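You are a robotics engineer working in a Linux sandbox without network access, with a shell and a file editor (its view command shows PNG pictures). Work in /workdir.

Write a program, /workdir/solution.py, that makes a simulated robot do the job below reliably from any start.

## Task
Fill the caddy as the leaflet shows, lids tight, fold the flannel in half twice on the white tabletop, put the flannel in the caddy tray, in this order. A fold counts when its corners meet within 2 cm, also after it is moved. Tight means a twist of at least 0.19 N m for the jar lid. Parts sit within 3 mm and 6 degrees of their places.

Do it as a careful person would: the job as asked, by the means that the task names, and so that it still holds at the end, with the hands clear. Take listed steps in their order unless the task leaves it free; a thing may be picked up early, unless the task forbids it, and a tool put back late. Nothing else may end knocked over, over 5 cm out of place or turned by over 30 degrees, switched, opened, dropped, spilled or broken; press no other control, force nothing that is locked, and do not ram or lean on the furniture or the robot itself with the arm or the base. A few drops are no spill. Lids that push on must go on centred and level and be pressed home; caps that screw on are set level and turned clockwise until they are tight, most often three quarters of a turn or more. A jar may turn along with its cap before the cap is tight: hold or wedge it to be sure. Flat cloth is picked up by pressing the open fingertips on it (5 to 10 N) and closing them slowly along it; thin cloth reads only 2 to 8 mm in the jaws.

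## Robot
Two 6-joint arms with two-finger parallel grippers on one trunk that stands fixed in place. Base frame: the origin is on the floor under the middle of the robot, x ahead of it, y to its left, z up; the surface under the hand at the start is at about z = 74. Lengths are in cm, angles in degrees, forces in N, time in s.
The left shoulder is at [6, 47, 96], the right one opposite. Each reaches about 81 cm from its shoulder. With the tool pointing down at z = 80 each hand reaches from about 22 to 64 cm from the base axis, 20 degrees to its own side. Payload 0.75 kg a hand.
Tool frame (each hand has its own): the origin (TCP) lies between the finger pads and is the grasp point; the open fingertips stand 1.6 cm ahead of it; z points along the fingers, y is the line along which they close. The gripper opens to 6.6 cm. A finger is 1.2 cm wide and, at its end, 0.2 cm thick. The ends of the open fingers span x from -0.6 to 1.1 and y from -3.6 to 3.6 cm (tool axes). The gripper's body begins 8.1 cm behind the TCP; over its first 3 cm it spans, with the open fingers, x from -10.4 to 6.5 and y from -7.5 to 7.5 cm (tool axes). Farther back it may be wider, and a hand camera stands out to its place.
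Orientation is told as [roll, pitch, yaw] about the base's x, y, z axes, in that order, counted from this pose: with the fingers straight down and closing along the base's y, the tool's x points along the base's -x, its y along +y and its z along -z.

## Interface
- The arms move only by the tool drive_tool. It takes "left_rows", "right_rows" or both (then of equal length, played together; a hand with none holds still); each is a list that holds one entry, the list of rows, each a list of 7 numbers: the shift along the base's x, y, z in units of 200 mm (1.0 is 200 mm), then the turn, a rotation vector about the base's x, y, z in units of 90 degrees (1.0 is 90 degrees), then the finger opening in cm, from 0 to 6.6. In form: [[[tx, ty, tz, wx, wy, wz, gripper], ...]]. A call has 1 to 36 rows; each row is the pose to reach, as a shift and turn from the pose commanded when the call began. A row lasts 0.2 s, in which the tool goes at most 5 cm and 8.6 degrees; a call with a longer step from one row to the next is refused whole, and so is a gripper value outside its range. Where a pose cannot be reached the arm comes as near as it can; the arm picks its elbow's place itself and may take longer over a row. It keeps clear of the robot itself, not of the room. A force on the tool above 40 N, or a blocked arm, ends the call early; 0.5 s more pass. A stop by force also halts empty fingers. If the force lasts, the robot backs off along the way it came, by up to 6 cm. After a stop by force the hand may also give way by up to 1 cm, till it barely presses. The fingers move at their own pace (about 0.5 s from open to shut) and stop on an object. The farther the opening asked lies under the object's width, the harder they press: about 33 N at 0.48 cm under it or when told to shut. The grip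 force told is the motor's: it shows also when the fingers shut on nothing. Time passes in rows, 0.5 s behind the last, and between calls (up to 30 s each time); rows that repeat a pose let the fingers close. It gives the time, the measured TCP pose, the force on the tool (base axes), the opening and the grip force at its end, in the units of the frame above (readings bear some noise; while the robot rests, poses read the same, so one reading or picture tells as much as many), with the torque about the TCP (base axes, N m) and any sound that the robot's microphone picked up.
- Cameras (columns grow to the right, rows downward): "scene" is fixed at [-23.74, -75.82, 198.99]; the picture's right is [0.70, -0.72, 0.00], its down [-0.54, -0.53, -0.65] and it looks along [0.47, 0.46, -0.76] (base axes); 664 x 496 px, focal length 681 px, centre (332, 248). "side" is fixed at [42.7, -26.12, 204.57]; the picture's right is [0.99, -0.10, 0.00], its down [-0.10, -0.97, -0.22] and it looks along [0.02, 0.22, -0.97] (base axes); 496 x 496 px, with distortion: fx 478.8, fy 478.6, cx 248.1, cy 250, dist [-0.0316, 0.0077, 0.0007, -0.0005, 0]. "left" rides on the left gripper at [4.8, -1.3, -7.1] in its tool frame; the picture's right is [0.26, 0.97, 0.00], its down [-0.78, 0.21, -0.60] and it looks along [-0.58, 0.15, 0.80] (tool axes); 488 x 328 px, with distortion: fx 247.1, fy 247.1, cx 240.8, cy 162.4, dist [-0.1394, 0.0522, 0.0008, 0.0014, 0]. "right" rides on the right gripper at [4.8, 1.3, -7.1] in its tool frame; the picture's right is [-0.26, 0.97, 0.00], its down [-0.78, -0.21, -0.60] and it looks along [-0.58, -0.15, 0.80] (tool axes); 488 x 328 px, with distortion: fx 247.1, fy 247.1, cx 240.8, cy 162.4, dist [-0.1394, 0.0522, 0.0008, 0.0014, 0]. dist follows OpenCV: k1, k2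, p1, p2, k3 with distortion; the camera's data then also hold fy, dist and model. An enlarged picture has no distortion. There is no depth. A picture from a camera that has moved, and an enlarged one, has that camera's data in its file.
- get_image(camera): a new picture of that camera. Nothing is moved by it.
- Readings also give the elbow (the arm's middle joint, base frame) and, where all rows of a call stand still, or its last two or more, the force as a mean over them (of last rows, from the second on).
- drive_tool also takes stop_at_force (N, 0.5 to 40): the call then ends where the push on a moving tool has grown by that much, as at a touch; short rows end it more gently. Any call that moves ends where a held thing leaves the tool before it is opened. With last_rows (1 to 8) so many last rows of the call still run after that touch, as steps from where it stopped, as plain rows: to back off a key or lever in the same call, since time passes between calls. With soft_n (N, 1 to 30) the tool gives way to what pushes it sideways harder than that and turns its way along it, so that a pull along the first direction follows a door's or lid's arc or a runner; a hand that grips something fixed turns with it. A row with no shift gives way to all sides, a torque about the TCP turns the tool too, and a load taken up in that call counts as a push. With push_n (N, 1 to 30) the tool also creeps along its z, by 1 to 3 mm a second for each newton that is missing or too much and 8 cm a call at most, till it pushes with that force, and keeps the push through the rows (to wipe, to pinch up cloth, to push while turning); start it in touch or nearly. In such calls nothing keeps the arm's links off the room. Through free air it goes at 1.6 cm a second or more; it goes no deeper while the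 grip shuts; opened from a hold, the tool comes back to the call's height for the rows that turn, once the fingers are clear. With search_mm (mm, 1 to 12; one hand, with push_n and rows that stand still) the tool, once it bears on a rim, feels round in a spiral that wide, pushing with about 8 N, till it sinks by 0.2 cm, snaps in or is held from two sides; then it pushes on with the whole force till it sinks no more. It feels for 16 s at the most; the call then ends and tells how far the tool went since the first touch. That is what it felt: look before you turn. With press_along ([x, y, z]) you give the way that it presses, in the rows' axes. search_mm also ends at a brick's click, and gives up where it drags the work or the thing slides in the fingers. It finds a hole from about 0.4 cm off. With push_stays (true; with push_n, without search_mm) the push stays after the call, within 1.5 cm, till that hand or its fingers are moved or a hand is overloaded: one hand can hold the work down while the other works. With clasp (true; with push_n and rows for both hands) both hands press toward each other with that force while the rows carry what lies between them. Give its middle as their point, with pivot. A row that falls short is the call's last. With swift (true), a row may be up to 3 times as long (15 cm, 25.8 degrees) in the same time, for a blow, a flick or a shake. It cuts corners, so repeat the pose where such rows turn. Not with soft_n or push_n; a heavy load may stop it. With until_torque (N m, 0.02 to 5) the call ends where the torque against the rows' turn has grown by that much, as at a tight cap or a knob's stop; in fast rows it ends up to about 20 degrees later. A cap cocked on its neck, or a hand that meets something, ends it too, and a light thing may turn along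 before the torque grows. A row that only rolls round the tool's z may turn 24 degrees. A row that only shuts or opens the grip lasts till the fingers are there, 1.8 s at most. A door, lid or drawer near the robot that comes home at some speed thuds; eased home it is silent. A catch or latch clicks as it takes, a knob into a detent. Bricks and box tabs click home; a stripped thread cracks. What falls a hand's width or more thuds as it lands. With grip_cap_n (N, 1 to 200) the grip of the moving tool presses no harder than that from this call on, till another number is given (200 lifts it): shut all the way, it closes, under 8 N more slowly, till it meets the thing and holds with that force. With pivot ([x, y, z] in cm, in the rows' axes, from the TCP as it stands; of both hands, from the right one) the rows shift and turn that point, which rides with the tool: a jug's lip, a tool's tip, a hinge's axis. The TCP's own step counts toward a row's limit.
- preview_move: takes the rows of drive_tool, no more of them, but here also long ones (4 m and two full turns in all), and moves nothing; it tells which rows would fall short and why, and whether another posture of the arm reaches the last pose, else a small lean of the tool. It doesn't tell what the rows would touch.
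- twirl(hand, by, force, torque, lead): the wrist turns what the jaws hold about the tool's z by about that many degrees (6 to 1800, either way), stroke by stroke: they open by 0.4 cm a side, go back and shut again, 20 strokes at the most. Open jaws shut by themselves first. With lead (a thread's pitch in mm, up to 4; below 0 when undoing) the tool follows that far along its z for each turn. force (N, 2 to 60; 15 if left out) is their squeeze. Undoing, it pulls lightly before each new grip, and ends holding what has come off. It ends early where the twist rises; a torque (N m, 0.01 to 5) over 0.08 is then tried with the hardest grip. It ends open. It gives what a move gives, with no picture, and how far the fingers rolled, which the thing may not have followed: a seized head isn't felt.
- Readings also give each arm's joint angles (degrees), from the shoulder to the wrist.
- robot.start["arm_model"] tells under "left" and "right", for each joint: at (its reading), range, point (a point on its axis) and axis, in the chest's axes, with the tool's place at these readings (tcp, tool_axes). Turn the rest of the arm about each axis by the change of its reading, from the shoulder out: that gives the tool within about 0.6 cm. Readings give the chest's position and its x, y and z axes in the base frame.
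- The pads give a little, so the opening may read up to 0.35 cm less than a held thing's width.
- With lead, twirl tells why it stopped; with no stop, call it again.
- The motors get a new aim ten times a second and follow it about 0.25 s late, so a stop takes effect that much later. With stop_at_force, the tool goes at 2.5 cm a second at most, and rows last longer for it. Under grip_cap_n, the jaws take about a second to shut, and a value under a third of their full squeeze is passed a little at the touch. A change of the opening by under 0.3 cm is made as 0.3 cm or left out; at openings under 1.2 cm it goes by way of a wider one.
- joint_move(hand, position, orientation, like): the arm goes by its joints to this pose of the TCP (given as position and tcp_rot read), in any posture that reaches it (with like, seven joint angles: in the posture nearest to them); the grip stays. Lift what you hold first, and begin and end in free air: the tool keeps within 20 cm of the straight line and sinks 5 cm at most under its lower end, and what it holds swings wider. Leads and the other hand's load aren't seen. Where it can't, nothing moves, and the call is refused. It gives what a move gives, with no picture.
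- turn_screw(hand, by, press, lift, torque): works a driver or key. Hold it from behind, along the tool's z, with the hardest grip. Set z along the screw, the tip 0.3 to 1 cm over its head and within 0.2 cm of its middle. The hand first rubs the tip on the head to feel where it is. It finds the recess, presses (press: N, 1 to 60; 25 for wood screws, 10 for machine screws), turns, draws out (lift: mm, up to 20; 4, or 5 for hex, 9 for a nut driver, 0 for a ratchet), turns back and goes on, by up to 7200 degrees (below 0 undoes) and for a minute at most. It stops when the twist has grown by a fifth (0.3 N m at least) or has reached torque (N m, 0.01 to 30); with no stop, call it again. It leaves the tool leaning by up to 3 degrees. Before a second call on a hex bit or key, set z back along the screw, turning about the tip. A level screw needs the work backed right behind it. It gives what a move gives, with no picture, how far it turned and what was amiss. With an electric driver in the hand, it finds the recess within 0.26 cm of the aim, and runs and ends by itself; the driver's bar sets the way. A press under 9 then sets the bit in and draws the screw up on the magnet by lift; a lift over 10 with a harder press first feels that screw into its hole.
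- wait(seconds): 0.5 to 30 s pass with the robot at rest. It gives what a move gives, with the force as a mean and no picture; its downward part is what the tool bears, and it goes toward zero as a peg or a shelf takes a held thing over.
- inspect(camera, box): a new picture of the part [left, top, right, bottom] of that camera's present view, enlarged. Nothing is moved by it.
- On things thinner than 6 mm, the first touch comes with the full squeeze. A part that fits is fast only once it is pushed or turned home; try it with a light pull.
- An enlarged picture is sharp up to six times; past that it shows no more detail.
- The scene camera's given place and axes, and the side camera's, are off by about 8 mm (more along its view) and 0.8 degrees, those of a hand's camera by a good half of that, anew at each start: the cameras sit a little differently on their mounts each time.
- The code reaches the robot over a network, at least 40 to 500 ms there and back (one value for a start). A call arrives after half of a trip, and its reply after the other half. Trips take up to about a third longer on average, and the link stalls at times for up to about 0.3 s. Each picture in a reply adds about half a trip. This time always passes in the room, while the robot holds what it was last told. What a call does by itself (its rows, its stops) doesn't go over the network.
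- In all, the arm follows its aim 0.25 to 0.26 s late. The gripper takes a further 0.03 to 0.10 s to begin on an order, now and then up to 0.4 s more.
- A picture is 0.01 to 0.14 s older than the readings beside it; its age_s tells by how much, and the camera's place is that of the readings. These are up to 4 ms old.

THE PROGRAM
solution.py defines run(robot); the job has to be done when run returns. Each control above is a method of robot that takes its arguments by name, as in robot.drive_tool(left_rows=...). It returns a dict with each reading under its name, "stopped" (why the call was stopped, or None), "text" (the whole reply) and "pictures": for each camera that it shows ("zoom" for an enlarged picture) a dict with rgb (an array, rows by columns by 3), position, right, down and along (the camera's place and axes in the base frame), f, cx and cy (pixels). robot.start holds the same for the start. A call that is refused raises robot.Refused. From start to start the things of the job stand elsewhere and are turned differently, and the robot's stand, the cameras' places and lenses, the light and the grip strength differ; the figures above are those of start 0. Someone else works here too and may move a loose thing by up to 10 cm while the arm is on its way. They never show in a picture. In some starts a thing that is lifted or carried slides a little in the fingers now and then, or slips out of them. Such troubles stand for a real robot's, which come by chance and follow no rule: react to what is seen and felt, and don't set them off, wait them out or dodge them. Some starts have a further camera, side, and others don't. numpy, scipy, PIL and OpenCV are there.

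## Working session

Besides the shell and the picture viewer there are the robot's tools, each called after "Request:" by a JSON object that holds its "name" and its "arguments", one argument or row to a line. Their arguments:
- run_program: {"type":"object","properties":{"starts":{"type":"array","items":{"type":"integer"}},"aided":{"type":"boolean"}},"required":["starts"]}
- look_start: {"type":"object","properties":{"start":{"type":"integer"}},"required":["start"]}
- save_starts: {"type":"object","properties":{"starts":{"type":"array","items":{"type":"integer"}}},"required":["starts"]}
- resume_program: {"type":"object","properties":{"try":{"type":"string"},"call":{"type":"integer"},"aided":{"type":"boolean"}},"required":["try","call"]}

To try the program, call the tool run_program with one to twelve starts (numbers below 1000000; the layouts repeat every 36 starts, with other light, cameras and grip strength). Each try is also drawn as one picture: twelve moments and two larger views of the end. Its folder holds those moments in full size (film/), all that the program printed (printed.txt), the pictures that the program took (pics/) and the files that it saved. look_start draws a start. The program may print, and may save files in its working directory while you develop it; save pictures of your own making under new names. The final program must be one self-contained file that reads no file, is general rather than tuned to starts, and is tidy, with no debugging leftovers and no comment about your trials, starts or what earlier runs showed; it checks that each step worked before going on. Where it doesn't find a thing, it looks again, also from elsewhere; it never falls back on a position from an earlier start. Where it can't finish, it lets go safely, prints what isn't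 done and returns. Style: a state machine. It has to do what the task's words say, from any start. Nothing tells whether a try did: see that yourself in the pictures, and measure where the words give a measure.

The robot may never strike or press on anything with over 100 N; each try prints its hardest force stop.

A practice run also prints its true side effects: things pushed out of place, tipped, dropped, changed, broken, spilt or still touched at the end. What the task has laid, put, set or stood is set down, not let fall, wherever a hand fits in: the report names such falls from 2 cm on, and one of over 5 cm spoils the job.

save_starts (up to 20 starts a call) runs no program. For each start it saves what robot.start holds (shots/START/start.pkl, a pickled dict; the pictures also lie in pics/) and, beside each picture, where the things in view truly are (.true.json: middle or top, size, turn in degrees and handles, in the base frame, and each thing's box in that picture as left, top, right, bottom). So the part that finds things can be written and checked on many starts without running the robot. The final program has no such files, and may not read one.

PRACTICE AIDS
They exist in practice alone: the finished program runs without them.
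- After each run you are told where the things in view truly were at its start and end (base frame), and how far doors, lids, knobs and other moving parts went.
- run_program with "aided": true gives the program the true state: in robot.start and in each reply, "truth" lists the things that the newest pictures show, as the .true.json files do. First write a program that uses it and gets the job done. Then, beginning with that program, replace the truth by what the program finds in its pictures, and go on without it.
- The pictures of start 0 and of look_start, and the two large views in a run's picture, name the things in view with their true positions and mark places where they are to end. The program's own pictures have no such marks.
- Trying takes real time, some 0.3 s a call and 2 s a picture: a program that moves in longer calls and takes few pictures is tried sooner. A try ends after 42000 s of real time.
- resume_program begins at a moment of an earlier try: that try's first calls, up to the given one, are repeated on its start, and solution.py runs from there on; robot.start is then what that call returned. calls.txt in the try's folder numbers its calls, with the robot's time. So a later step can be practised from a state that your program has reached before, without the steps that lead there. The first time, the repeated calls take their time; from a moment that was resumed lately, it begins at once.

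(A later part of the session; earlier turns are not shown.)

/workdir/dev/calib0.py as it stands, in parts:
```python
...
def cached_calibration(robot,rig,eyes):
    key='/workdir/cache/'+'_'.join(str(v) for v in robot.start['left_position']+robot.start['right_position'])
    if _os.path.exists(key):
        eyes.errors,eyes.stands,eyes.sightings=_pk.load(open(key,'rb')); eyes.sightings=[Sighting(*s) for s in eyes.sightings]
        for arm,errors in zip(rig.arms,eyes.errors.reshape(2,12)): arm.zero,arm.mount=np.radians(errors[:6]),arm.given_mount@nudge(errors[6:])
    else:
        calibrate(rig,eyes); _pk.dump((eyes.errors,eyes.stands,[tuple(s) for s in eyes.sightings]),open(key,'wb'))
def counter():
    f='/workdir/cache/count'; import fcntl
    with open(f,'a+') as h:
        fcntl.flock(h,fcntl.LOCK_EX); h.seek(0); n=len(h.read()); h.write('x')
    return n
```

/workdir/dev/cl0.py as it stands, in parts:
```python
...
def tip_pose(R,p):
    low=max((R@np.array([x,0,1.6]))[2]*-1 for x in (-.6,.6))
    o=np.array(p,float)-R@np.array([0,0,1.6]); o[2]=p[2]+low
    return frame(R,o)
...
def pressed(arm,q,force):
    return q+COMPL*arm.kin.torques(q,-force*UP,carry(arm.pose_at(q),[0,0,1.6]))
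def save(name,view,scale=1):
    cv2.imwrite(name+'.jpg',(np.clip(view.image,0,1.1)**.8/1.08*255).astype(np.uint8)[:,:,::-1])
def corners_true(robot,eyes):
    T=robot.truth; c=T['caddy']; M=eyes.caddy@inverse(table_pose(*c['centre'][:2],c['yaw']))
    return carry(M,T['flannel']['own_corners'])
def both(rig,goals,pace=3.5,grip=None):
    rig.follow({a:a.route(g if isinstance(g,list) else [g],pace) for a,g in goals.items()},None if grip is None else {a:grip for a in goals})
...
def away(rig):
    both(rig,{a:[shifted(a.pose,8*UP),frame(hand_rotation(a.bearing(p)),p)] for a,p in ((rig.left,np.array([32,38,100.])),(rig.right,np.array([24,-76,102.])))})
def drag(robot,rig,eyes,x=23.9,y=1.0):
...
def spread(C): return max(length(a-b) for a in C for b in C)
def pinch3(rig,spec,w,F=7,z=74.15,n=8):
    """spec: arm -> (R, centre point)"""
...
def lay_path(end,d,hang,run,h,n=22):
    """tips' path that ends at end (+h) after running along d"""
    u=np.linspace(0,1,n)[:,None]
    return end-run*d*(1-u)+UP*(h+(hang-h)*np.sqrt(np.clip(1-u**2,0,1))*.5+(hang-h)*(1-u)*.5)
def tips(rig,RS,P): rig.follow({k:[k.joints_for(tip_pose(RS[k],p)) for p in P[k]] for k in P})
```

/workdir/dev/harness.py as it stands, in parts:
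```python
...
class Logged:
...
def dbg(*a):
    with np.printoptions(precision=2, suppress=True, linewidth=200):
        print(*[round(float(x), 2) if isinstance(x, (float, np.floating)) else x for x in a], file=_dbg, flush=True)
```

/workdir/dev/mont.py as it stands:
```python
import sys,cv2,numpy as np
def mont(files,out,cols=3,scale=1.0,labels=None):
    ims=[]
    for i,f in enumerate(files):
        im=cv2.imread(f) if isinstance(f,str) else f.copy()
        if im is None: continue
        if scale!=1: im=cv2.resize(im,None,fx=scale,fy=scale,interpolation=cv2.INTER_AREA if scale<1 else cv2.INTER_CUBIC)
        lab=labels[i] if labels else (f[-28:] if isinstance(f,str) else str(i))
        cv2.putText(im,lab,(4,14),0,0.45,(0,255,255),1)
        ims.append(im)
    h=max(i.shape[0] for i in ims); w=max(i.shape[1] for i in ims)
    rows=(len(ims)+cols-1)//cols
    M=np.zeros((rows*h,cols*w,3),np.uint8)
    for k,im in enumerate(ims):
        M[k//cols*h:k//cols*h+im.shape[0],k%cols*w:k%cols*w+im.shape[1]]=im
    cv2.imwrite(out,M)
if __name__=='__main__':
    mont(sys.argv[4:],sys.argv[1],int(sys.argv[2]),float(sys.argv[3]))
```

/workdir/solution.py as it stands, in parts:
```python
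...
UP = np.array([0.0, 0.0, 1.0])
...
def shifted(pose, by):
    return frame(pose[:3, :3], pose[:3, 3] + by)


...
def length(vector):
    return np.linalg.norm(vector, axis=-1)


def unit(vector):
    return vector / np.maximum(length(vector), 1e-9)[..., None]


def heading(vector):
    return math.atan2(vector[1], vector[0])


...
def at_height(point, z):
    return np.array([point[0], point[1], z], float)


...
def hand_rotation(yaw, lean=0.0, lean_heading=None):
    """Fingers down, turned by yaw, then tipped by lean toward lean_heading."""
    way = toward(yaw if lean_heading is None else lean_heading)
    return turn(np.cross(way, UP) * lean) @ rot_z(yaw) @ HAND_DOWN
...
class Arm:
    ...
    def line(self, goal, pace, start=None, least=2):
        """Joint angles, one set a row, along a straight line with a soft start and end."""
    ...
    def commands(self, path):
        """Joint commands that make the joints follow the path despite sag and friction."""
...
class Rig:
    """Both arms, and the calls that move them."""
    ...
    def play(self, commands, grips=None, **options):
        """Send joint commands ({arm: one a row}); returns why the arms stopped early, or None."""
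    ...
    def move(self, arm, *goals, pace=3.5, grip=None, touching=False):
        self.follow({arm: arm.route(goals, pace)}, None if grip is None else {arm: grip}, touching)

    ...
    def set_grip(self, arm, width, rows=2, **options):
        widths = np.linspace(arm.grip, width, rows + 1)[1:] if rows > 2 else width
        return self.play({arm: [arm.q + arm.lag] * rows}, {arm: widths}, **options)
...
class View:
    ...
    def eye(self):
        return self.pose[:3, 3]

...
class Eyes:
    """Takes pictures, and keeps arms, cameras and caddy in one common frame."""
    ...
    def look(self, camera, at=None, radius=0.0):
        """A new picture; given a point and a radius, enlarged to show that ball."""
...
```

View /workdir/view/a.png

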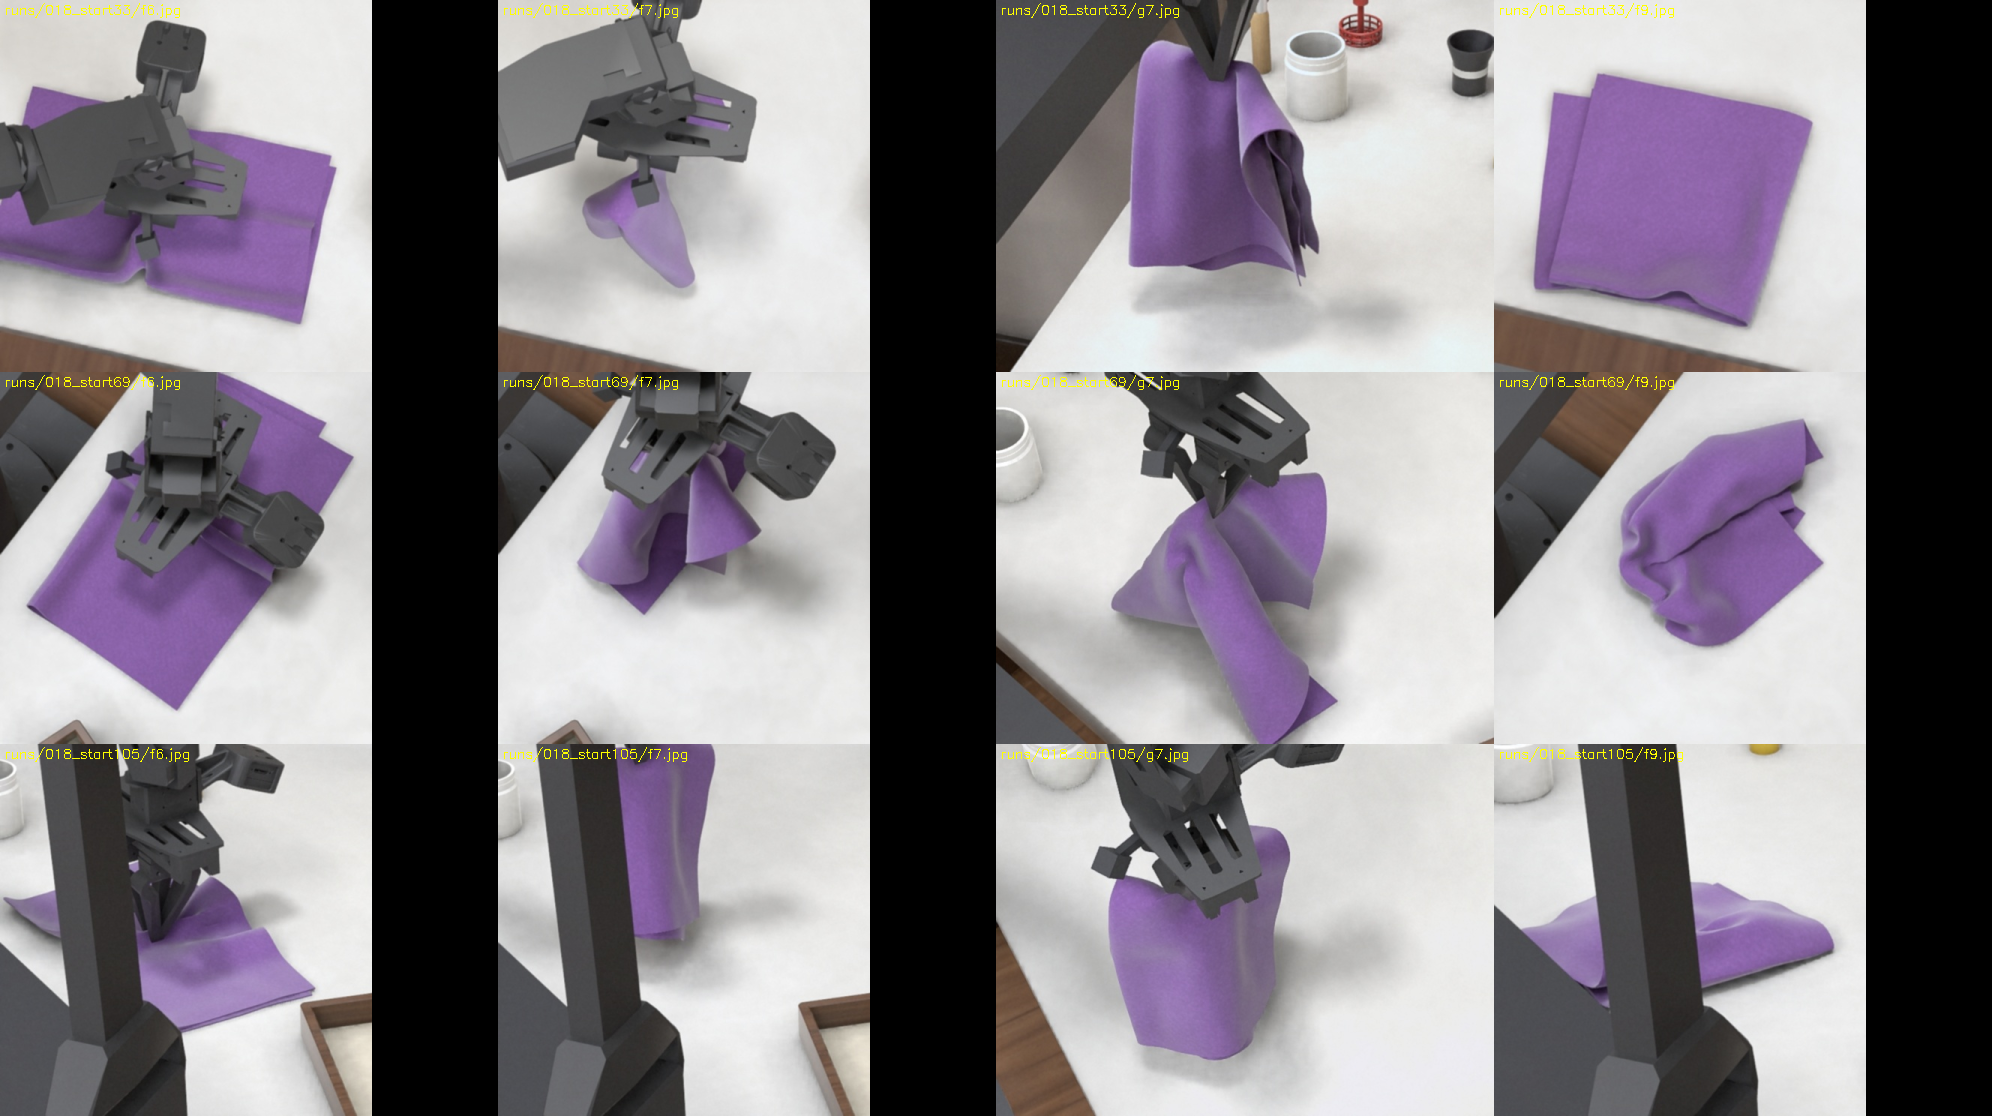

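```bash
cd /workdir && cat > dev/cl1.py <<'E'
X,Y=np.eye(3)[:2]
def truec(robot,eyes):
    eyes.look('scene'); return corners_true(robot,eyes)
def fold1(robot,rig,eyes,xend=29,yend=2):
    L,Rr=rig.left,rig.right
    C=drag(robot,rig,eyes,27); lean=math.radians(14)
    along=unit(at_height(C[3]+C[0]-C[2]-C[1],0)); sd=4
    RS={L:hand_rotation(heading(-along),lean),Rr:hand_rotation(heading(along),lean)}
    e={L:(C[3]+C[0])/2-sd*along,Rr:(C[2]+C[1])/2+sd*along}; half=length(e[L]-e[Rr])/2
    both(rig,{k:[shifted(k.pose,6*UP),tip_pose(RS[k],e[k]+8*UP)] for k in e})
    a=pinch3(rig,{k:(RS[k],e[k]) for k in e},4.2)
    both(rig,{k:tip_pose(RS[k],a[k]+16*UP) for k in e},1.5)
    RS={L:hand_rotation(-math.pi/2,lean),Rr:hand_rotation(math.pi/2,lean)}
    P={k:lay_path(np.array([xend,yend+s*half,74.15]),-X,14,15,.7) for k,s in ((L,1),(Rr,-1))}
    both(rig,{k:tip_pose(RS[k],P[k][0]+UP) for k in e},1.5); tips(rig,RS,P)
    rig.play({k:[k.q+k.lag]*4 for k in a},{k:[1,2,3,4] for k in a})
    both(rig,{k:shifted(k.pose,4*UP-X) for k in a},1.5); away(rig)
    C=truec(robot,eyes); dbg('GAP1',C[3]-C[0],C[2]-C[1]); return C
def pinch4(rig,eyes,arm,R,g,w,F,fade=None,step=.6,name=None,z=74.3):
    g=at_height(g,z)
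    rig.move(arm,tip_pose(R,g+6*UP),tip_pose(R,g+2.2*UP),grip=w); rig.move(arm,tip_pose(R,g+.9*UP),pace=1)
    cs=arm.commands(arm.line(tip_pose(R,g),1.0)); rig.play({arm:[pressed(arm,c,F) for c in cs]}); c=cs[-1]
    log=[]; stages=[w,.66*w,.33*w,0] if name else [w,0]
    for k,(a,b) in enumerate(zip(stages,stages[1:])):
        ws=np.linspace(a,b,math.ceil((a-b)/step)+1)[1:]
        Fs=[F if fade is None else np.interp(x,[1.0,2.5],[fade,F]) for x in ws]
        s=rig.play({arm:[pressed(arm,c,f) for f in Fs+Fs[-1:]*(2 if b==0 else 0)]},{arm:ws})
        if s:
            log.append('stop%.1f'%arm.width); arm.grip=arm.width
            ws=np.linspace(arm.width,b,4)[1:]; rig.play({arm:[pressed(arm,c,Fs[-1])]*5},{arm:ws})
        log.append('%.2f/%.2f'%(arm.width,(arm.place-tip_pose(R,g)[:3,3])[2]))
        if name: save(name+str(k),eyes.look(arm.side,g+UP,5))
    dbg('PINCH',*log); return g
E
cat > dev/exp12.py <<'E'
VAR=[dict(w=4.2,F=7,fade=None),dict(w=4.2,F=12,fade=None),dict(w=5.2,F=12,fade=None),dict(w=6.4,F=11,fade=1),dict(w=5,F=7,fade=1),dict(w=5,F=3,fade=None)]
def run(robot):
    robot=Logged(robot); n=counter(); V=VAR[n%len(VAR)]
    rig=Rig(robot); eyes=Eyes(rig); cached_calibration(robot,rig,eyes); dbg('VAR',n,V)
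    L,Rr=rig.left,rig.right; mid=np.array([36,0,76.])
    C=fold1(robot,rig,eyes)
    across=unit(at_height(C[0]+C[3]-C[1]-C[2],0)); fw=np.cross(across,UP)
    R=hand_rotation(heading(fw)); e=C.mean(0)-7*fw
    rig.move(L,tip_pose(R,e+10*UP)); a=pinch4(rig,eyes,L,R,e,name='p',**V); D=truec(robot,eyes); dbg('MOVED',(D-C)[:,1])
    rig.move(L,tip_pose(R,a+16*UP),pace=1.5); save('g7',eyes.look('scene',a+8*UP,13)); D=truec(robot,eyes); dbg('HANG',D[:,2]-74,L.width)
    P=lay_path(np.array([32,-2,74.3]),-Y,14,15,.9); R=hand_rotation(0)
    rig.move(L,tip_pose(R,P[0]+UP),pace=1.5); tips(rig,{L:R},{L:P})
    rig.set_grip(L,4.5,4); rig.move(L,shifted(L.pose,4*UP-Y),pace=1.5); away(rig); mid=np.array([32,3,75.])
    C=truec(robot,eyes); save('g9',eyes.look('scene',mid,11)); dbg('GAP2',(C-C[1])[:,:2].ravel(),spread(C))
E
cat > dev/mk.sh <<'E'
#!/bin/bash
cd /workdir; rm -f cache/count; cat src/*.py dev/harness.py dev/calib0.py dev/cl0.py dev/cl1.py "$@" > solution.py; python3 -m py_compile solution.py && echo ok
E
chmod +x dev/mk.sh; dev/mk.sh dev/exp12.py
```

```text
ok
```

Request:
{"name": "run_program", "arguments": {
  "starts": [33,69,105,141,177,213,249,285,321,357,393,429],
  "aided": true
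}}

```text
start 33: the program ran to its end; ended at 75 s after 40 calls; force stops 0; side effects: none; picture: runs/019_start33/film.png
truly, at the start (base frame, cm): caddy middle [46.9, -31.0, 75.5], turned 70.0 degrees; soaking jar middle [32.6, 28.0, 76.8], turned -9.0 degrees; ring sieve middle [32.9, 40.0, 76.3], turned 20.0 degrees; silver wash bottle middle [48.6, 54.4, 78.5], turned 135.0 degrees; eye loupe middle [44.2, 34.2, 76.2], turned -122.0 degrees; ring brush middle [26.3, 32.2, 78.5], turned -59.0 degrees; jar lid middle [54.0, 41.6, 74.7], turned 42.0 degrees; bottle cap middle [50.0, 23.3, 75.0], turned -127.0 degrees; flannel middle [47.0, 6.3, 74.2], its own corners [[30.8, 19.1, 74.1], [33.7, -9.3, 74.3], [63.2, -6.6, 74.1], [60.5, 21.9, 74.1]], 97% lying open; white tabletop top [56.2, 7.5, 74.0], turned -90.0 degrees; caddy tray top [42.6, -29.5, 74.8], turned 70.0 degrees
truly, at the end (base frame, cm): caddy middle [46.9, -31.0, 75.5], turned 70.0 degrees; soaking jar middle [32.6, 28.0, 76.8], turned -9.0 degrees; ring sieve middle [32.9, 40.0, 76.3], turned 20.0 degrees; silver wash bottle middle [48.6, 54.4, 78.5], turned 135.0 degrees; eye loupe middle [44.2, 34.2, 76.2], turned -122.0 degrees; ring brush middle [26.3, 32.2, 78.5], turned -59.0 degrees; jar lid middle [54.0, 41.6, 74.7], turned 42.0 degrees; bottle cap middle [50.0, 23.3, 75.0], turned -127.0 degrees; flannel middle [31.0, 3.2, 75.1], its own corners [[36.9, 12.9, 74.1], [34.7, 8.2, 74.1], [37.7, 7.1, 74.2], [36.1, 12.6, 74.3]], 25% lying open; white tabletop top [56.2, 7.5, 74.0], turned -90.0 degrees; caddy tray top [42.6, -29.5, 74.8], turned 70.0 degrees

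start 69: the program ran to its end; ended at 85 s after 40 calls; force stops 0; side effects: none; picture: runs/019_start69/film.png
truly, at the start (base frame, cm): caddy middle [46.9, -31.1, 75.5], turned 70.0 degrees; soaking jar middle [32.6, 27.9, 76.8], turned -9.0 degrees; ring sieve middle [32.9, 40.0, 76.3], turned 20.0 degrees; silver wash bottle middle [48.6, 54.3, 78.5], turned 135.0 degrees; eye loupe middle [44.2, 34.2, 76.2], turned -122.0 degrees; ring brush middle [26.3, 32.2, 78.5], turned -59.0 degrees; jar lid middle [54.0, 41.6, 74.7], turned 42.0 degrees; bottle cap middle [50.0, 23.3, 75.0], turned -127.0 degrees; flannel middle [47.0, 6.3, 74.2], its own corners [[30.8, 19.1, 74.1], [33.6, -9.3, 74.3], [63.2, -6.6, 74.1], [60.5, 21.9, 74.1]], 97% lying open; white tabletop top [56.2, 7.5, 74.0], turned -90.0 degrees; caddy tray top [42.6, -29.5, 74.8], turned 70.0 degrees
truly, at the end (base frame, cm): caddy middle [46.9, -31.1, 75.5], turned 70.0 degrees; soaking jar middle [32.6, 27.9, 76.8], turned -9.0 degrees; ring sieve middle [32.9, 40.0, 76.3], turned 20.0 degrees; silver wash bottle middle [48.6, 54.3, 78.5], turned 135.0 degrees; eye loupe middle [44.2, 34.2, 76.2], turned -122.0 degrees; ring brush middle [26.3, 32.2, 78.5], turned -59.0 degrees; jar lid middle [54.0, 41.6, 74.7], turned 42.0 degrees; bottle cap middle [50.0, 23.3, 75.0], turned -127.0 degrees; flannel middle [31.0, 5.7, 75.5], its own corners [[29.8, 17.7, 74.1], [32.4, 0.2, 74.1], [37.1, 11.6, 74.1], [32.4, 12.0, 74.4]], 27% lying open; white tabletop top [56.2, 7.5, 74.0], turned -90.0 degrees; caddy tray top [42.6, -29.5, 74.8], turned 70.0 degrees

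start 105: the program ran to its end; ended at 84 s after 40 calls; force stops 0; side effects: none; picture: runs/019_start105/film.png
truly, at the start (base frame, cm): caddy middle [46.9, -31.1, 75.5], turned 70.0 degrees; soaking jar middle [32.6, 27.9, 76.8], turned -9.0 degrees; ring sieve middle [32.9, 40.0, 76.3], turned 20.0 degrees; silver wash bottle middle [48.6, 54.3, 78.5], turned 135.0 degrees; eye loupe middle [44.2, 34.2, 76.2], turned -122.0 degrees; ring brush middle [26.3, 32.2, 78.5], turned -59.0 degrees; jar lid middle [54.0, 41.6, 74.7], turned 42.0 degrees; bottle cap middle [50.0, 23.3, 75.0], turned -127.0 degrees; flannel middle [47.0, 6.3, 74.2], its own corners [[30.8, 19.1, 74.1], [33.6, -9.3, 74.3], [63.2, -6.6, 74.1], [60.5, 21.9, 74.1]], 97% lying open; white tabletop top [56.2, 7.5, 74.0], turned -90.0 degrees; caddy tray top [42.6, -29.5, 74.8], turned 70.0 degrees
truly, at the end (base frame, cm): caddy middle [46.9, -31.1, 75.5], turned 70.0 degrees; soaking jar middle [32.6, 27.9, 76.8], turned -9.0 degrees; ring sieve middle [32.9, 40.0, 76.3], turned 20.0 degrees; silver wash bottle middle [48.6, 54.3, 78.5], turned 135.0 degrees; eye loupe middle [44.2, 34.2, 76.2], turned -122.0 degrees; ring brush middle [26.3, 32.2, 78.5], turned -59.0 degrees; jar lid middle [54.0, 41.6, 74.7], turned 42.0 degrees; bottle cap middle [50.0, 23.3, 75.0], turned -127.0 degrees; flannel middle [30.6, 3.4, 74.9], its own corners [[33.8, 11.4, 75.5], [33.4, 8.2, 74.1], [37.8, 10.2, 74.2], [34.2, 11.8, 75.7]], 25% lying open; white tabletop top [56.2, 7.5, 74.0], turned -90.0 degrees; caddy tray top [42.6, -29.5, 74.8], turned 70.0 degrees

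start 141: the program ran to its end; ended at 92 s after 41 calls; force stops 0; side effects: none; picture: runs/019_start141/film.png
truly, at the start (base frame, cm): caddy middle [46.9, -31.1, 75.5], turned 70.0 degrees; soaking jar middle [32.6, 27.9, 76.8], turned -9.0 degrees; ring sieve middle [32.9, 40.0, 76.3], turned 20.0 degrees; silver wash bottle middle [48.6, 54.3, 78.5], turned 135.0 degrees; eye loupe middle [44.2, 34.2, 76.2], turned -122.0 degrees; ring brush middle [26.3, 32.2, 78.5], turned -59.0 degrees; jar lid middle [54.0, 41.6, 74.7], turned 42.0 degrees; bottle cap middle [50.0, 23.3, 75.0], turned -127.0 degrees; flannel middle [47.0, 6.3, 74.2], its own corners [[30.8, 19.1, 74.1], [33.6, -9.3, 74.3], [63.2, -6.6, 74.1], [60.5, 21.9, 74.1]], 97% lying open; white tabletop top [56.2, 7.5, 74.0], turned -90.0 degrees; caddy tray top [42.6, -29.5, 74.8], turned 70.0 degrees
truly, at the end (base frame, cm): caddy middle [46.9, -31.1, 75.5], turned 70.0 degrees; soaking jar middle [32.6, 27.9, 76.8], turned -9.0 degrees; ring sieve middle [32.9, 40.0, 76.3], turned 20.0 degrees; silver wash bottle middle [48.6, 54.3, 78.5], turned 135.0 degrees; eye loupe middle [44.2, 34.2, 76.2], turned -122.0 degrees; ring brush middle [26.3, 32.2, 78.5], turned -59.0 degrees; jar lid middle [54.0, 41.6, 74.7], turned 42.0 degrees; bottle cap middle [50.0, 23.3, 75.0], turned -127.0 degrees; flannel middle [31.9, 5.1, 75.4], its own corners [[37.1, 17.1, 74.1], [30.4, -2.6, 74.1], [36.0, 10.9, 74.5], [37.9, 9.9, 74.3]], 24% lying open; white tabletop top [56.2, 7.5, 74.0], turned -90.0 degrees; caddy tray top [42.6, -29.5, 74.8], turned 70.0 degrees

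start 177: the program ran to its end; ended at 78 s after 41 calls; force stops 0; side effects: none; picture: runs/019_start177/film.png
truly, at the start (base frame, cm): caddy middle [46.9, -31.1, 75.5], turned 70.0 degrees; soaking jar middle [32.6, 27.9, 76.8], turned -9.0 degrees; ring sieve middle [32.9, 40.0, 76.3], turned 20.0 degrees; silver wash bottle middle [48.6, 54.3, 78.5], turned 135.0 degrees; eye loupe middle [44.2, 34.2, 76.2], turned -122.0 degrees; ring brush middle [26.3, 32.2, 78.5], turned -59.0 degrees; jar lid middle [54.0, 41.6, 74.7], turned 42.0 degrees; bottle cap middle [50.0, 23.3, 75.0], turned -127.0 degrees; flannel middle [47.0, 6.3, 74.2], its own corners [[30.8, 19.1, 74.1], [33.6, -9.3, 74.3], [63.2, -6.6, 74.1], [60.5, 21.9, 74.1]], 97% lying open; white tabletop top [56.2, 7.5, 74.0], turned -90.0 degrees; caddy tray top [42.6, -29.5, 74.8], turned 70.0 degrees
truly, at the end (base frame, cm): caddy middle [46.9, -31.1, 75.5], turned 70.0 degrees; soaking jar middle [32.6, 27.9, 76.8], turned -9.0 degrees; ring sieve middle [32.9, 40.0, 76.3], turned 20.0 degrees; silver wash bottle middle [48.6, 54.3, 78.5], turned 135.0 degrees; eye loupe middle [44.2, 34.2, 76.2], turned -122.0 degrees; ring brush middle [26.3, 32.2, 78.5], turned -59.0 degrees; jar lid middle [54.0, 41.6, 74.7], turned 42.0 degrees; bottle cap middle [50.0, 23.3, 75.0], turned -127.0 degrees; flannel middle [31.4, 4.1, 75.0], its own corners [[37.2, 11.6, 74.7], [34.7, 9.3, 74.1], [38.1, 9.7, 74.1], [38.6, 10.1, 74.3]], 25% lying open; white tabletop top [56.2, 7.5, 74.0], turned -90.0 degrees; caddy tray top [42.6, -29.5, 74.8], turned 70.0 degrees

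start 213: the program ran to its end; ended at 89 s after 41 calls; force stops 0; side effects: none; picture: runs/019_start213/film.png
truly, at the start (base frame, cm): caddy middle [46.9, -31.0, 75.5], turned 70.0 degrees; soaking jar middle [32.6, 28.0, 76.8], turned -9.0 degrees; ring sieve middle [32.9, 40.0, 76.3], turned 20.0 degrees; silver wash bottle middle [48.6, 54.4, 78.5], turned 135.0 degrees; eye loupe middle [44.2, 34.2, 76.2], turned -122.0 degrees; ring brush middle [26.3, 32.2, 78.5], turned -59.0 degrees; jar lid middle [54.0, 41.6, 74.7], turned 42.0 degrees; bottle cap middle [50.0, 23.3, 75.0], turned -127.0 degrees; flannel middle [47.0, 6.3, 74.2], its own corners [[30.8, 19.1, 74.1], [33.7, -9.3, 74.3], [63.2, -6.6, 74.1], [60.5, 21.9, 74.1]], 97% lying open; white tabletop top [56.2, 7.5, 74.0], turned -90.0 degrees; caddy tray top [42.6, -29.5, 74.8], turned 70.0 degrees
truly, at the end (base frame, cm): caddy middle [46.9, -31.0, 75.5], turned 70.0 degrees; soaking jar middle [32.6, 28.0, 76.8], turned -9.0 degrees; ring sieve middle [32.9, 40.0, 76.3], turned 20.0 degrees; silver wash bottle middle [48.6, 54.4, 78.5], turned 135.0 degrees; eye loupe middle [44.2, 34.2, 76.2], turned -122.0 degrees; ring brush middle [26.3, 32.2, 78.5], turned -59.0 degrees; jar lid middle [54.0, 41.6, 74.7], turned 42.0 degrees; bottle cap middle [50.0, 23.3, 75.0], turned -127.0 degrees; flannel middle [30.4, 3.1, 74.9], its own corners [[34.6, 12.8, 74.1], [35.3, 11.1, 74.1], [37.6, 9.4, 74.1], [35.2, 12.2, 74.2]], 27% lying open; white tabletop top [56.2, 7.5, 74.0], turned -90.0 degrees; caddy tray top [42.6, -29.5, 74.8], turned 70.0 degrees

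start 249: the program ran to its end; ended at 167 s after 76 calls; force stops 0; side effects: none; picture: runs/019_start249/film.png
truly, at the start (base frame, cm): caddy middle [46.9, -31.0, 75.5], turned 70.0 degrees; soaking jar middle [32.6, 28.0, 76.8], turned -9.0 degrees; ring sieve middle [32.9, 40.0, 76.3], turned 20.0 degrees; silver wash bottle middle [48.6, 54.4, 78.5], turned 135.0 degrees; eye loupe middle [44.2, 34.2, 76.2], turned -122.0 degrees; ring brush middle [26.3, 32.2, 78.5], turned -59.0 degrees; jar lid middle [54.0, 41.6, 74.7], turned 42.0 degrees; bottle cap middle [50.0, 23.3, 75.0], turned -127.0 degrees; flannel middle [47.0, 6.3, 74.2], its own corners [[30.8, 19.1, 74.1], [33.7, -9.3, 74.3], [63.2, -6.6, 74.1], [60.5, 21.9, 74.1]], 97% lying open; white tabletop top [56.2, 7.5, 74.0], turned -90.0 degrees; caddy tray top [42.6, -29.5, 74.8], turned 70.0 degrees
truly, at the end (base frame, cm): caddy middle [46.9, -31.0, 75.5], turned 70.0 degrees; soaking jar middle [32.6, 28.0, 76.8], turned -9.0 degrees; ring sieve middle [32.9, 40.0, 76.3], turned 20.0 degrees; silver wash bottle middle [48.6, 54.4, 78.5], turned 135.0 degrees; eye loupe middle [44.2, 34.2, 76.2], turned -122.0 degrees; ring brush middle [26.3, 32.2, 78.5], turned -59.0 degrees; jar lid middle [54.0, 41.6, 74.7], turned 42.0 degrees; bottle cap middle [50.0, 23.3, 75.0], turned -127.0 degrees; flannel middle [31.7, 5.7, 75.3], its own corners [[33.8, 18.4, 74.4], [29.5, 1.5, 74.1], [37.9, 11.8, 74.1], [40.1, 10.1, 74.5]], 28% lying open; white tabletop top [56.2, 7.5, 74.0], turned -90.0 degrees; caddy tray top [42.6, -29.5, 74.8], turned 70.0 degrees

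start 285: the program ran to its end; ended at 161 s after 76 calls; force stops 0; side effects: none; picture: runs/019_start285/film.png
truly, at the start (base frame, cm): caddy middle [46.9, -31.1, 75.5], turned 70.0 degrees; soaking jar middle [32.6, 27.9, 76.8], turned -9.0 degrees; ring sieve middle [32.9, 40.0, 76.3], turned 20.0 degrees; silver wash bottle middle [48.6, 54.3, 78.5], turned 135.0 degrees; eye loupe middle [44.2, 34.2, 76.2], turned -122.0 degrees; ring brush middle [26.3, 32.2, 78.5], turned -59.0 degrees; jar lid middle [54.0, 41.6, 74.7], turned 42.0 degrees; bottle cap middle [50.0, 23.3, 75.0], turned -127.0 degrees; flannel middle [47.0, 6.3, 74.2], its own corners [[30.8, 19.1, 74.1], [33.6, -9.3, 74.3], [63.2, -6.6, 74.1], [60.5, 21.9, 74.1]], 97% lying open; white tabletop top [56.2, 7.5, 74.0], turned -90.0 degrees; caddy tray top [42.6, -29.5, 74.8], turned 70.0 degrees
truly, at the end (base frame, cm): caddy middle [46.9, -31.1, 75.5], turned 70.0 degrees; soaking jar middle [32.6, 27.9, 76.8], turned -9.0 degrees; ring sieve middle [32.9, 40.0, 76.3], turned 20.0 degrees; silver wash bottle middle [48.6, 54.3, 78.5], turned 135.0 degrees; eye loupe middle [44.2, 34.2, 76.2], turned -122.0 degrees; ring brush middle [26.3, 32.2, 78.5], turned -59.0 degrees; jar lid middle [54.0, 41.6, 74.7], turned 42.0 degrees; bottle cap middle [50.0, 23.3, 75.0], turned -127.0 degrees; flannel middle [31.8, 3.6, 74.6], its own corners [[38.0, 10.0, 74.4], [37.4, 12.2, 74.7], [39.6, 11.3, 74.2], [37.9, 10.6, 74.5]], 28% lying open; white tabletop top [56.2, 7.5, 74.0], turned -90.0 degrees; caddy tray top [42.6, -29.5, 74.8], turned 70.0 degrees

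start 321: the program crashed; ended at 13 s after 4 calls; force stops 0; side effects: none; picture: runs/019_start321/film.png
truly, at the start (base frame, cm): caddy middle [46.9, -31.0, 75.5], turned 70.0 degrees; soaking jar middle [32.6, 28.0, 76.8], turned -9.0 degrees; ring sieve middle [32.9, 40.0, 76.3], turned 20.0 degrees; silver wash bottle middle [48.6, 54.4, 78.5], turned 135.0 degrees; eye loupe middle [44.2, 34.2, 76.2], turned -122.0 degrees; ring brush middle [26.3, 32.2, 78.5], turned -59.0 degrees; jar lid middle [54.0, 41.6, 74.7], turned 42.0 degrees; bottle cap middle [50.0, 23.3, 75.0], turned -127.0 degrees; flannel middle [47.0, 6.3, 74.2], its own corners [[30.8, 19.1, 74.1], [33.7, -9.3, 74.3], [63.2, -6.6, 74.1], [60.5, 21.9, 74.1]], 97% lying open; white tabletop top [56.2, 7.5, 74.0], turned -90.0 degrees; caddy tray top [42.6, -29.5, 74.8], turned 70.0 degrees
truly, at the end (base frame, cm): caddy middle [46.9, -31.0, 75.5], turned 70.0 degrees; soaking jar middle [32.6, 28.0, 76.8], turned -9.0 degrees; ring sieve middle [32.9, 40.0, 76.3], turned 20.0 degrees; silver wash bottle middle [48.6, 54.4, 78.5], turned 135.0 degrees; eye loupe middle [44.2, 34.2, 76.2], turned -122.0 degrees; ring brush middle [26.3, 32.2, 78.5], turned -59.0 degrees; jar lid middle [54.0, 41.6, 74.7], turned 42.0 degrees; bottle cap middle [50.0, 23.3, 75.0], turned -127.0 degrees; flannel middle [47.0, 6.3, 74.2], its own corners [[30.8, 19.1, 74.1], [33.7, -9.3, 74.3], [63.2, -6.6, 74.1], [60.5, 21.9, 74.1]], 97% lying open; white tabletop top [56.2, 7.5, 74.0], turned -90.0 degrees; caddy tray top [42.6, -29.5, 74.8], turned 70.0 degrees; leaflet middle [77.1, -4.9, 87.3], turned -91.0 degrees
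Traceback (most recent call last):
  File "solution.py", line 944, in run
    rig=Rig(robot); eyes=Eyes(rig); cached_calibration(robot,rig,eyes); dbg('VAR',n,V)
                                    ~~~~~~~~~~~~~~~~~~^^^^^^^^^^^^^^^^
  File "solution.py", line 826, in cached_calibration
    calibrate(rig,eyes); _pk.dump((eyes.errors,eyes.stands,[tuple(s) for s in eyes.sightings]),open(key,'wb'))
    ~~~~~~~~~^^^^^^^^^^
  File "solution.py", line 817, in calibrate
    dbg(arm.side,k,arm.place,fit.support,fit.count,r.max(),eyes.stands[-1])
                                                   ^
UnboundLocalError: cannot access local variable 'r' where it is not associated with a value

start 357: the program ran to its end; ended at 156 s after 77 calls; force stops 0; side effects: none; picture: runs/019_start357/film.png
truly, at the start (base frame, cm): caddy middle [46.9, -31.1, 75.5], turned 70.0 degrees; soaking jar middle [32.6, 27.9, 76.8], turned -9.0 degrees; ring sieve middle [32.9, 40.0, 76.3], turned 20.0 degrees; silver wash bottle middle [48.6, 54.3, 78.5], turned 135.0 degrees; eye loupe middle [44.2, 34.2, 76.2], turned -122.0 degrees; ring brush middle [26.3, 32.2, 78.5], turned -59.0 degrees; jar lid middle [54.0, 41.6, 74.7], turned 42.0 degrees; bottle cap middle [50.0, 23.3, 75.0], turned -127.0 degrees; flannel middle [47.0, 6.3, 74.2], its own corners [[30.8, 19.1, 74.1], [33.6, -9.3, 74.3], [63.2, -6.6, 74.1], [60.5, 21.9, 74.1]], 97% lying open; white tabletop top [56.2, 7.5, 74.0], turned -90.0 degrees; caddy tray top [42.6, -29.5, 74.8], turned 70.0 degrees; leaflet middle [77.1, -5.0, 87.3], turned -91.0 degrees
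truly, at the end (base frame, cm): caddy middle [46.9, -31.1, 75.5], turned 70.0 degrees; soaking jar middle [32.6, 27.9, 76.8], turned -9.0 degrees; ring sieve middle [32.9, 40.0, 76.3], turned 20.0 degrees; silver wash bottle middle [48.6, 54.3, 78.5], turned 135.0 degrees; eye loupe middle [44.2, 34.2, 76.2], turned -122.0 degrees; ring brush middle [26.3, 32.2, 78.5], turned -59.0 degrees; jar lid middle [54.0, 41.6, 74.7], turned 42.0 degrees; bottle cap middle [50.0, 23.3, 75.0], turned -127.0 degrees; flannel middle [31.5, 3.3, 74.9], its own corners [[37.2, 10.5, 74.1], [36.2, 13.2, 74.2], [38.8, 9.1, 74.1], [38.2, 10.0, 74.2]], 26% lying open; white tabletop top [56.2, 7.5, 74.0], turned -90.0 degrees; caddy tray top [42.6, -29.5, 74.8], turned 70.0 degrees

start 393: the program ran to its end; ended at 167 s after 76 calls; force stops 0; side effects: none; picture: runs/019_start393/film.png
truly, at the start (base frame, cm): caddy middle [46.9, -31.1, 75.5], turned 70.0 degrees; soaking jar middle [32.6, 27.9, 76.8], turned -9.0 degrees; ring sieve middle [32.9, 40.0, 76.3], turned 20.0 degrees; silver wash bottle middle [48.6, 54.3, 78.5], turned 135.0 degrees; eye loupe middle [44.2, 34.2, 76.2], turned -122.0 degrees; ring brush middle [26.3, 32.2, 78.5], turned -59.0 degrees; jar lid middle [54.0, 41.6, 74.7], turned 42.0 degrees; bottle cap middle [50.0, 23.3, 75.0], turned -127.0 degrees; flannel middle [47.0, 6.3, 74.2], its own corners [[30.8, 19.1, 74.1], [33.6, -9.3, 74.3], [63.2, -6.6, 74.1], [60.5, 21.9, 74.1]], 97% lying open; white tabletop top [56.2, 7.5, 74.0], turned -90.0 degrees; caddy tray top [42.6, -29.5, 74.8], turned 70.0 degrees
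truly, at the end (base frame, cm): caddy middle [46.9, -31.1, 75.5], turned 70.0 degrees; soaking jar middle [32.6, 27.9, 76.8], turned -9.0 degrees; ring sieve middle [32.9, 40.0, 76.3], turned 20.0 degrees; silver wash bottle middle [48.6, 54.3, 78.5], turned 135.0 degrees; eye loupe middle [44.2, 34.2, 76.2], turned -122.0 degrees; ring brush middle [26.3, 32.2, 78.5], turned -59.0 degrees; jar lid middle [54.0, 41.6, 74.7], turned 42.0 degrees; bottle cap middle [50.0, 23.3, 75.0], turned -127.0 degrees; flannel middle [31.8, 5.8, 75.3], its own corners [[37.9, 16.4, 74.1], [29.4, 0.8, 74.1], [37.7, 11.3, 74.1], [39.0, 10.1, 74.4]], 24% lying open; white tabletop top [56.2, 7.5, 74.0], turned -90.0 degrees; caddy tray top [42.6, -29.5, 74.8], turned 70.0 degrees

start 429: the program ran to its end; ended at 155 s after 77 calls; force stops 0; side effects: none; picture: runs/019_start429/film.png
truly, at the start (base frame, cm): caddy middle [46.9, -31.0, 75.5], turned 70.0 degrees; soaking jar middle [32.6, 28.0, 76.8], turned -9.0 degrees; ring sieve middle [32.9, 40.0, 76.3], turned 20.0 degrees; silver wash bottle middle [48.6, 54.4, 78.5], turned 135.0 degrees; eye loupe middle [44.2, 34.2, 76.2], turned -122.0 degrees; ring brush middle [26.3, 32.2, 78.5], turned -59.0 degrees; jar lid middle [54.0, 41.6, 74.7], turned 42.0 degrees; bottle cap middle [50.0, 23.3, 75.0], turned -127.0 degrees; flannel middle [47.0, 6.3, 74.2], its own corners [[30.8, 19.1, 74.1], [33.7, -9.3, 74.3], [63.2, -6.6, 74.1], [60.5, 21.9, 74.1]], 97% lying open; white tabletop top [56.2, 7.5, 74.0], turned -90.0 degrees; caddy tray top [42.6, -29.5, 74.8], turned 70.0 degrees
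truly, at the end (base frame, cm): caddy middle [46.9, -31.0, 75.5], turned 70.0 degrees; soaking jar middle [32.6, 28.0, 76.8], turned -9.0 degrees; ring sieve middle [32.9, 40.0, 76.3], turned 20.0 degrees; silver wash bottle middle [48.6, 54.4, 78.5], turned 135.0 degrees; eye loupe middle [44.2, 34.2, 76.2], turned -122.0 degrees; ring brush middle [26.3, 32.2, 78.5], turned -59.0 degrees; jar lid middle [54.0, 41.6, 74.7], turned 42.0 degrees; bottle cap middle [50.0, 23.3, 75.0], turned -127.0 degrees; flannel middle [31.4, 2.5, 75.1], its own corners [[37.3, 11.8, 74.1], [34.8, 9.4, 74.1], [36.5, 8.9, 74.1], [34.6, 12.9, 74.1]], 27% lying open; white tabletop top [56.2, 7.5, 74.0], turned -90.0 degrees; caddy tray top [42.6, -29.5, 74.8], turned 70.0 degrees
```

```bash
cd /workdir && cat > dev/sum.sh <<'E'
#!/bin/bash
# usage: sum.sh RUN pattern
cd /workdir; for d in $(ls -d runs/$1_*); do echo -n "${d#runs/*start}: "; grep -E "$2" $d/debug.txt | tr -s ' ' | tr '\n' '|' | sed "s/'//g"; echo; done | sort -k3 -n
E
chmod +x dev/sum.sh; dev/sum.sh 019 'VAR|GAP|PINCH|MOVED|HANG'; cat runs/019_start321/debug.txt
```

```text
321: 
69: VAR 0 {w: 4.2, F: 7, fade: None}|GAP1 [ 2. -0.02 0. ] [ 1.2 -0.21 0. ]|PINCH 2.72/-0.27 1.31/-0.28 0.21/-0.28|MOVED [-0.6 0.2 2. -1.4]|HANG [0.1 0.1 1.1 1.3] 0.21|GAP2 [-2.46 17.52 0. 0. 4.79 11.36 0.09 11.8 ] 17.69|
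429: VAR 1 {w: 4.2, F: 12, fade: None}|GAP1 [0.5 0.1 0.1] [0.7 0.19 0. ]|PINCH 2.74/-0.22 stop1.4 1.38/-0.20 0.24/-0.20|MOVED [-0.99 0.51 0.61 -1.59]|HANG [2.7 1.6 2.8 3.3] 0.24|GAP2 [ 2.52 2.38 0. 0. 1.7 -0.51 -0.17 3.5 ] 4.43|
249: VAR 2 {w: 5.2, F: 12, fade: None}|GAP1 [ 3.29 -0.83 0. ] [ 0.79 -0.91 0.1 ]|PINCH 3.32/-0.37 1.64/-0.35 0.82/-0.35|MOVED [-1.9 1.3 1.7 -2.1]|HANG [0.1 0.1 2. 3.8] 0.82|GAP2 [ 4.46 16.86 0. 0. 8.49 10.22 10.68 8.5 ] 17.44|
357: VAR 3 {w: 6.4, F: 11, fade: 1}|GAP1 [ 0.7 -0.11 0.1 ] [ 0.3 -0. 0.2]|PINCH 4.25/-0.46 2.03/-0.46 0.79/-0.47|MOVED [-1.9 1.6 2.1 -1.8]|HANG [3.8 0.9 2.9 4.5] 0.31|GAP2 [ 0.97 -2.71 0. 0. 2.56 -4.12 1.97 -3.22] 4.86|
105: VAR 4 {w: 5, F: 7, fade: 1}|GAP1 [0.7 0.09 0.2 ] [0.9 0.09 0.1 ]|PINCH 3.22/-0.24 1.62/-0.22 0.28/-0.21|MOVED [-1.89 1. 1.3 -1.9 ]|HANG [2.1 0.1 1.8 2. ] 0.28|GAP2 [0.42 3.2 0. 0. 4.42 1.97 0.83 3.59] 4.83|
285: VAR 5 {w: 5, F: 3, fade: None}|GAP1 [0.8 0.09 0.2 ] [0.9 0.09 0.1 ]|PINCH 3.31/-0.25 1.69/-0.27 0.38/-0.28|MOVED [-2.3 0.2 0.2 -2.2]|HANG [3.6 0.8 1.3 3.5] 0.37|GAP2 [ 0.58 -2.2 0. 0. 2.19 -0.92 0.49 -1.6 ] 2.43|
213: VAR 6 {w: 4.2, F: 7, fade: None}|GAP1 [0.8 0.09 0.2 ] [ 0.5 -0. 0.2]|PINCH 2.78/-0.07 stop1.3 1.27/-0.04 0.29/-0.04|MOVED [-0.69 1.01 1.51 -1.59]|HANG [2.2 2.3 3.3 3.3] 0.22|GAP2 [-0.69 1.71 0. 0. 2.29 -1.72 -0.09 1.1 ] 4.53|
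33: VAR 7 {w: 4.2, F: 12, fade: None}|GAP1 [ 0.3 -0. 0.1] [0.4 0.1 0.1]|PINCH 2.67/-0.23 1.34/-0.23 0.22/-0.22|MOVED [-1.6 1.3 1.3 -2.29]|HANG [1.2 0.5 1.9 2.2] 0.22|GAP2 [ 2.23 4.69 0. 0. 2.99 -1.12 1.43 4.39] 5.86|
177: VAR 8 {w: 5.2, F: 12, fade: None}|GAP1 [ 0.7 -0.11 0.2 ] [ 0.4 -0.1 0.2]|PINCH 3.23/-0.37 1.64/-0.38 1.03/-0.38|MOVED [-2.1 1.1 1.4 -2. ]|HANG [2.5 0.1 2.2 3.8] 0.78|GAP2 [2.52 2.28 0. 0. 3.4 0.37 3.91 0.77] 3.99|
141: VAR 9 {w: 6.4, F: 11, fade: 1}|GAP1 [ 1. -0.01 0.1 ] [ 0.7 -0.01 0.2 ]|PINCH 4.18/-0.23 stop2.2 2.13/-0.20 0.88/-0.09|MOVED [-2. 1.1 2.29 -2.1 ]|HANG [0.1 0.1 2.2 4.7] 0.88|GAP2 [ 6.87 19.64 0. 0. 5.72 13.45 7.61 12.44] 20.81|
393: VAR 10 {w: 5, F: 7, fade: 1}|GAP1 [ 3.09 -1.02 0. ] [ 0.39 -1.2 0.1 ]|PINCH 3.26/-0.25 1.64/-0.26 0.84/-0.25|MOVED [-2. 1.2 1.3 -2. ]|HANG [0.1 0.1 1.5 3.5] 0.82|GAP2 [ 8.61 15.54 0. 0. 8.37 10.44 9.66 9.23] 17.77|
caddy 0.08 [ 40.2 -49.2  68. ]
```

```bash
cd /workdir && python3 dev/mont.py view/a.png 5 0.8 $(for s in 69 249 285 357; do for k in p0 p1 p2 g7 g9; do echo runs/019_start$s/$k.jpg; done; done)
```

```text
(no output)
```

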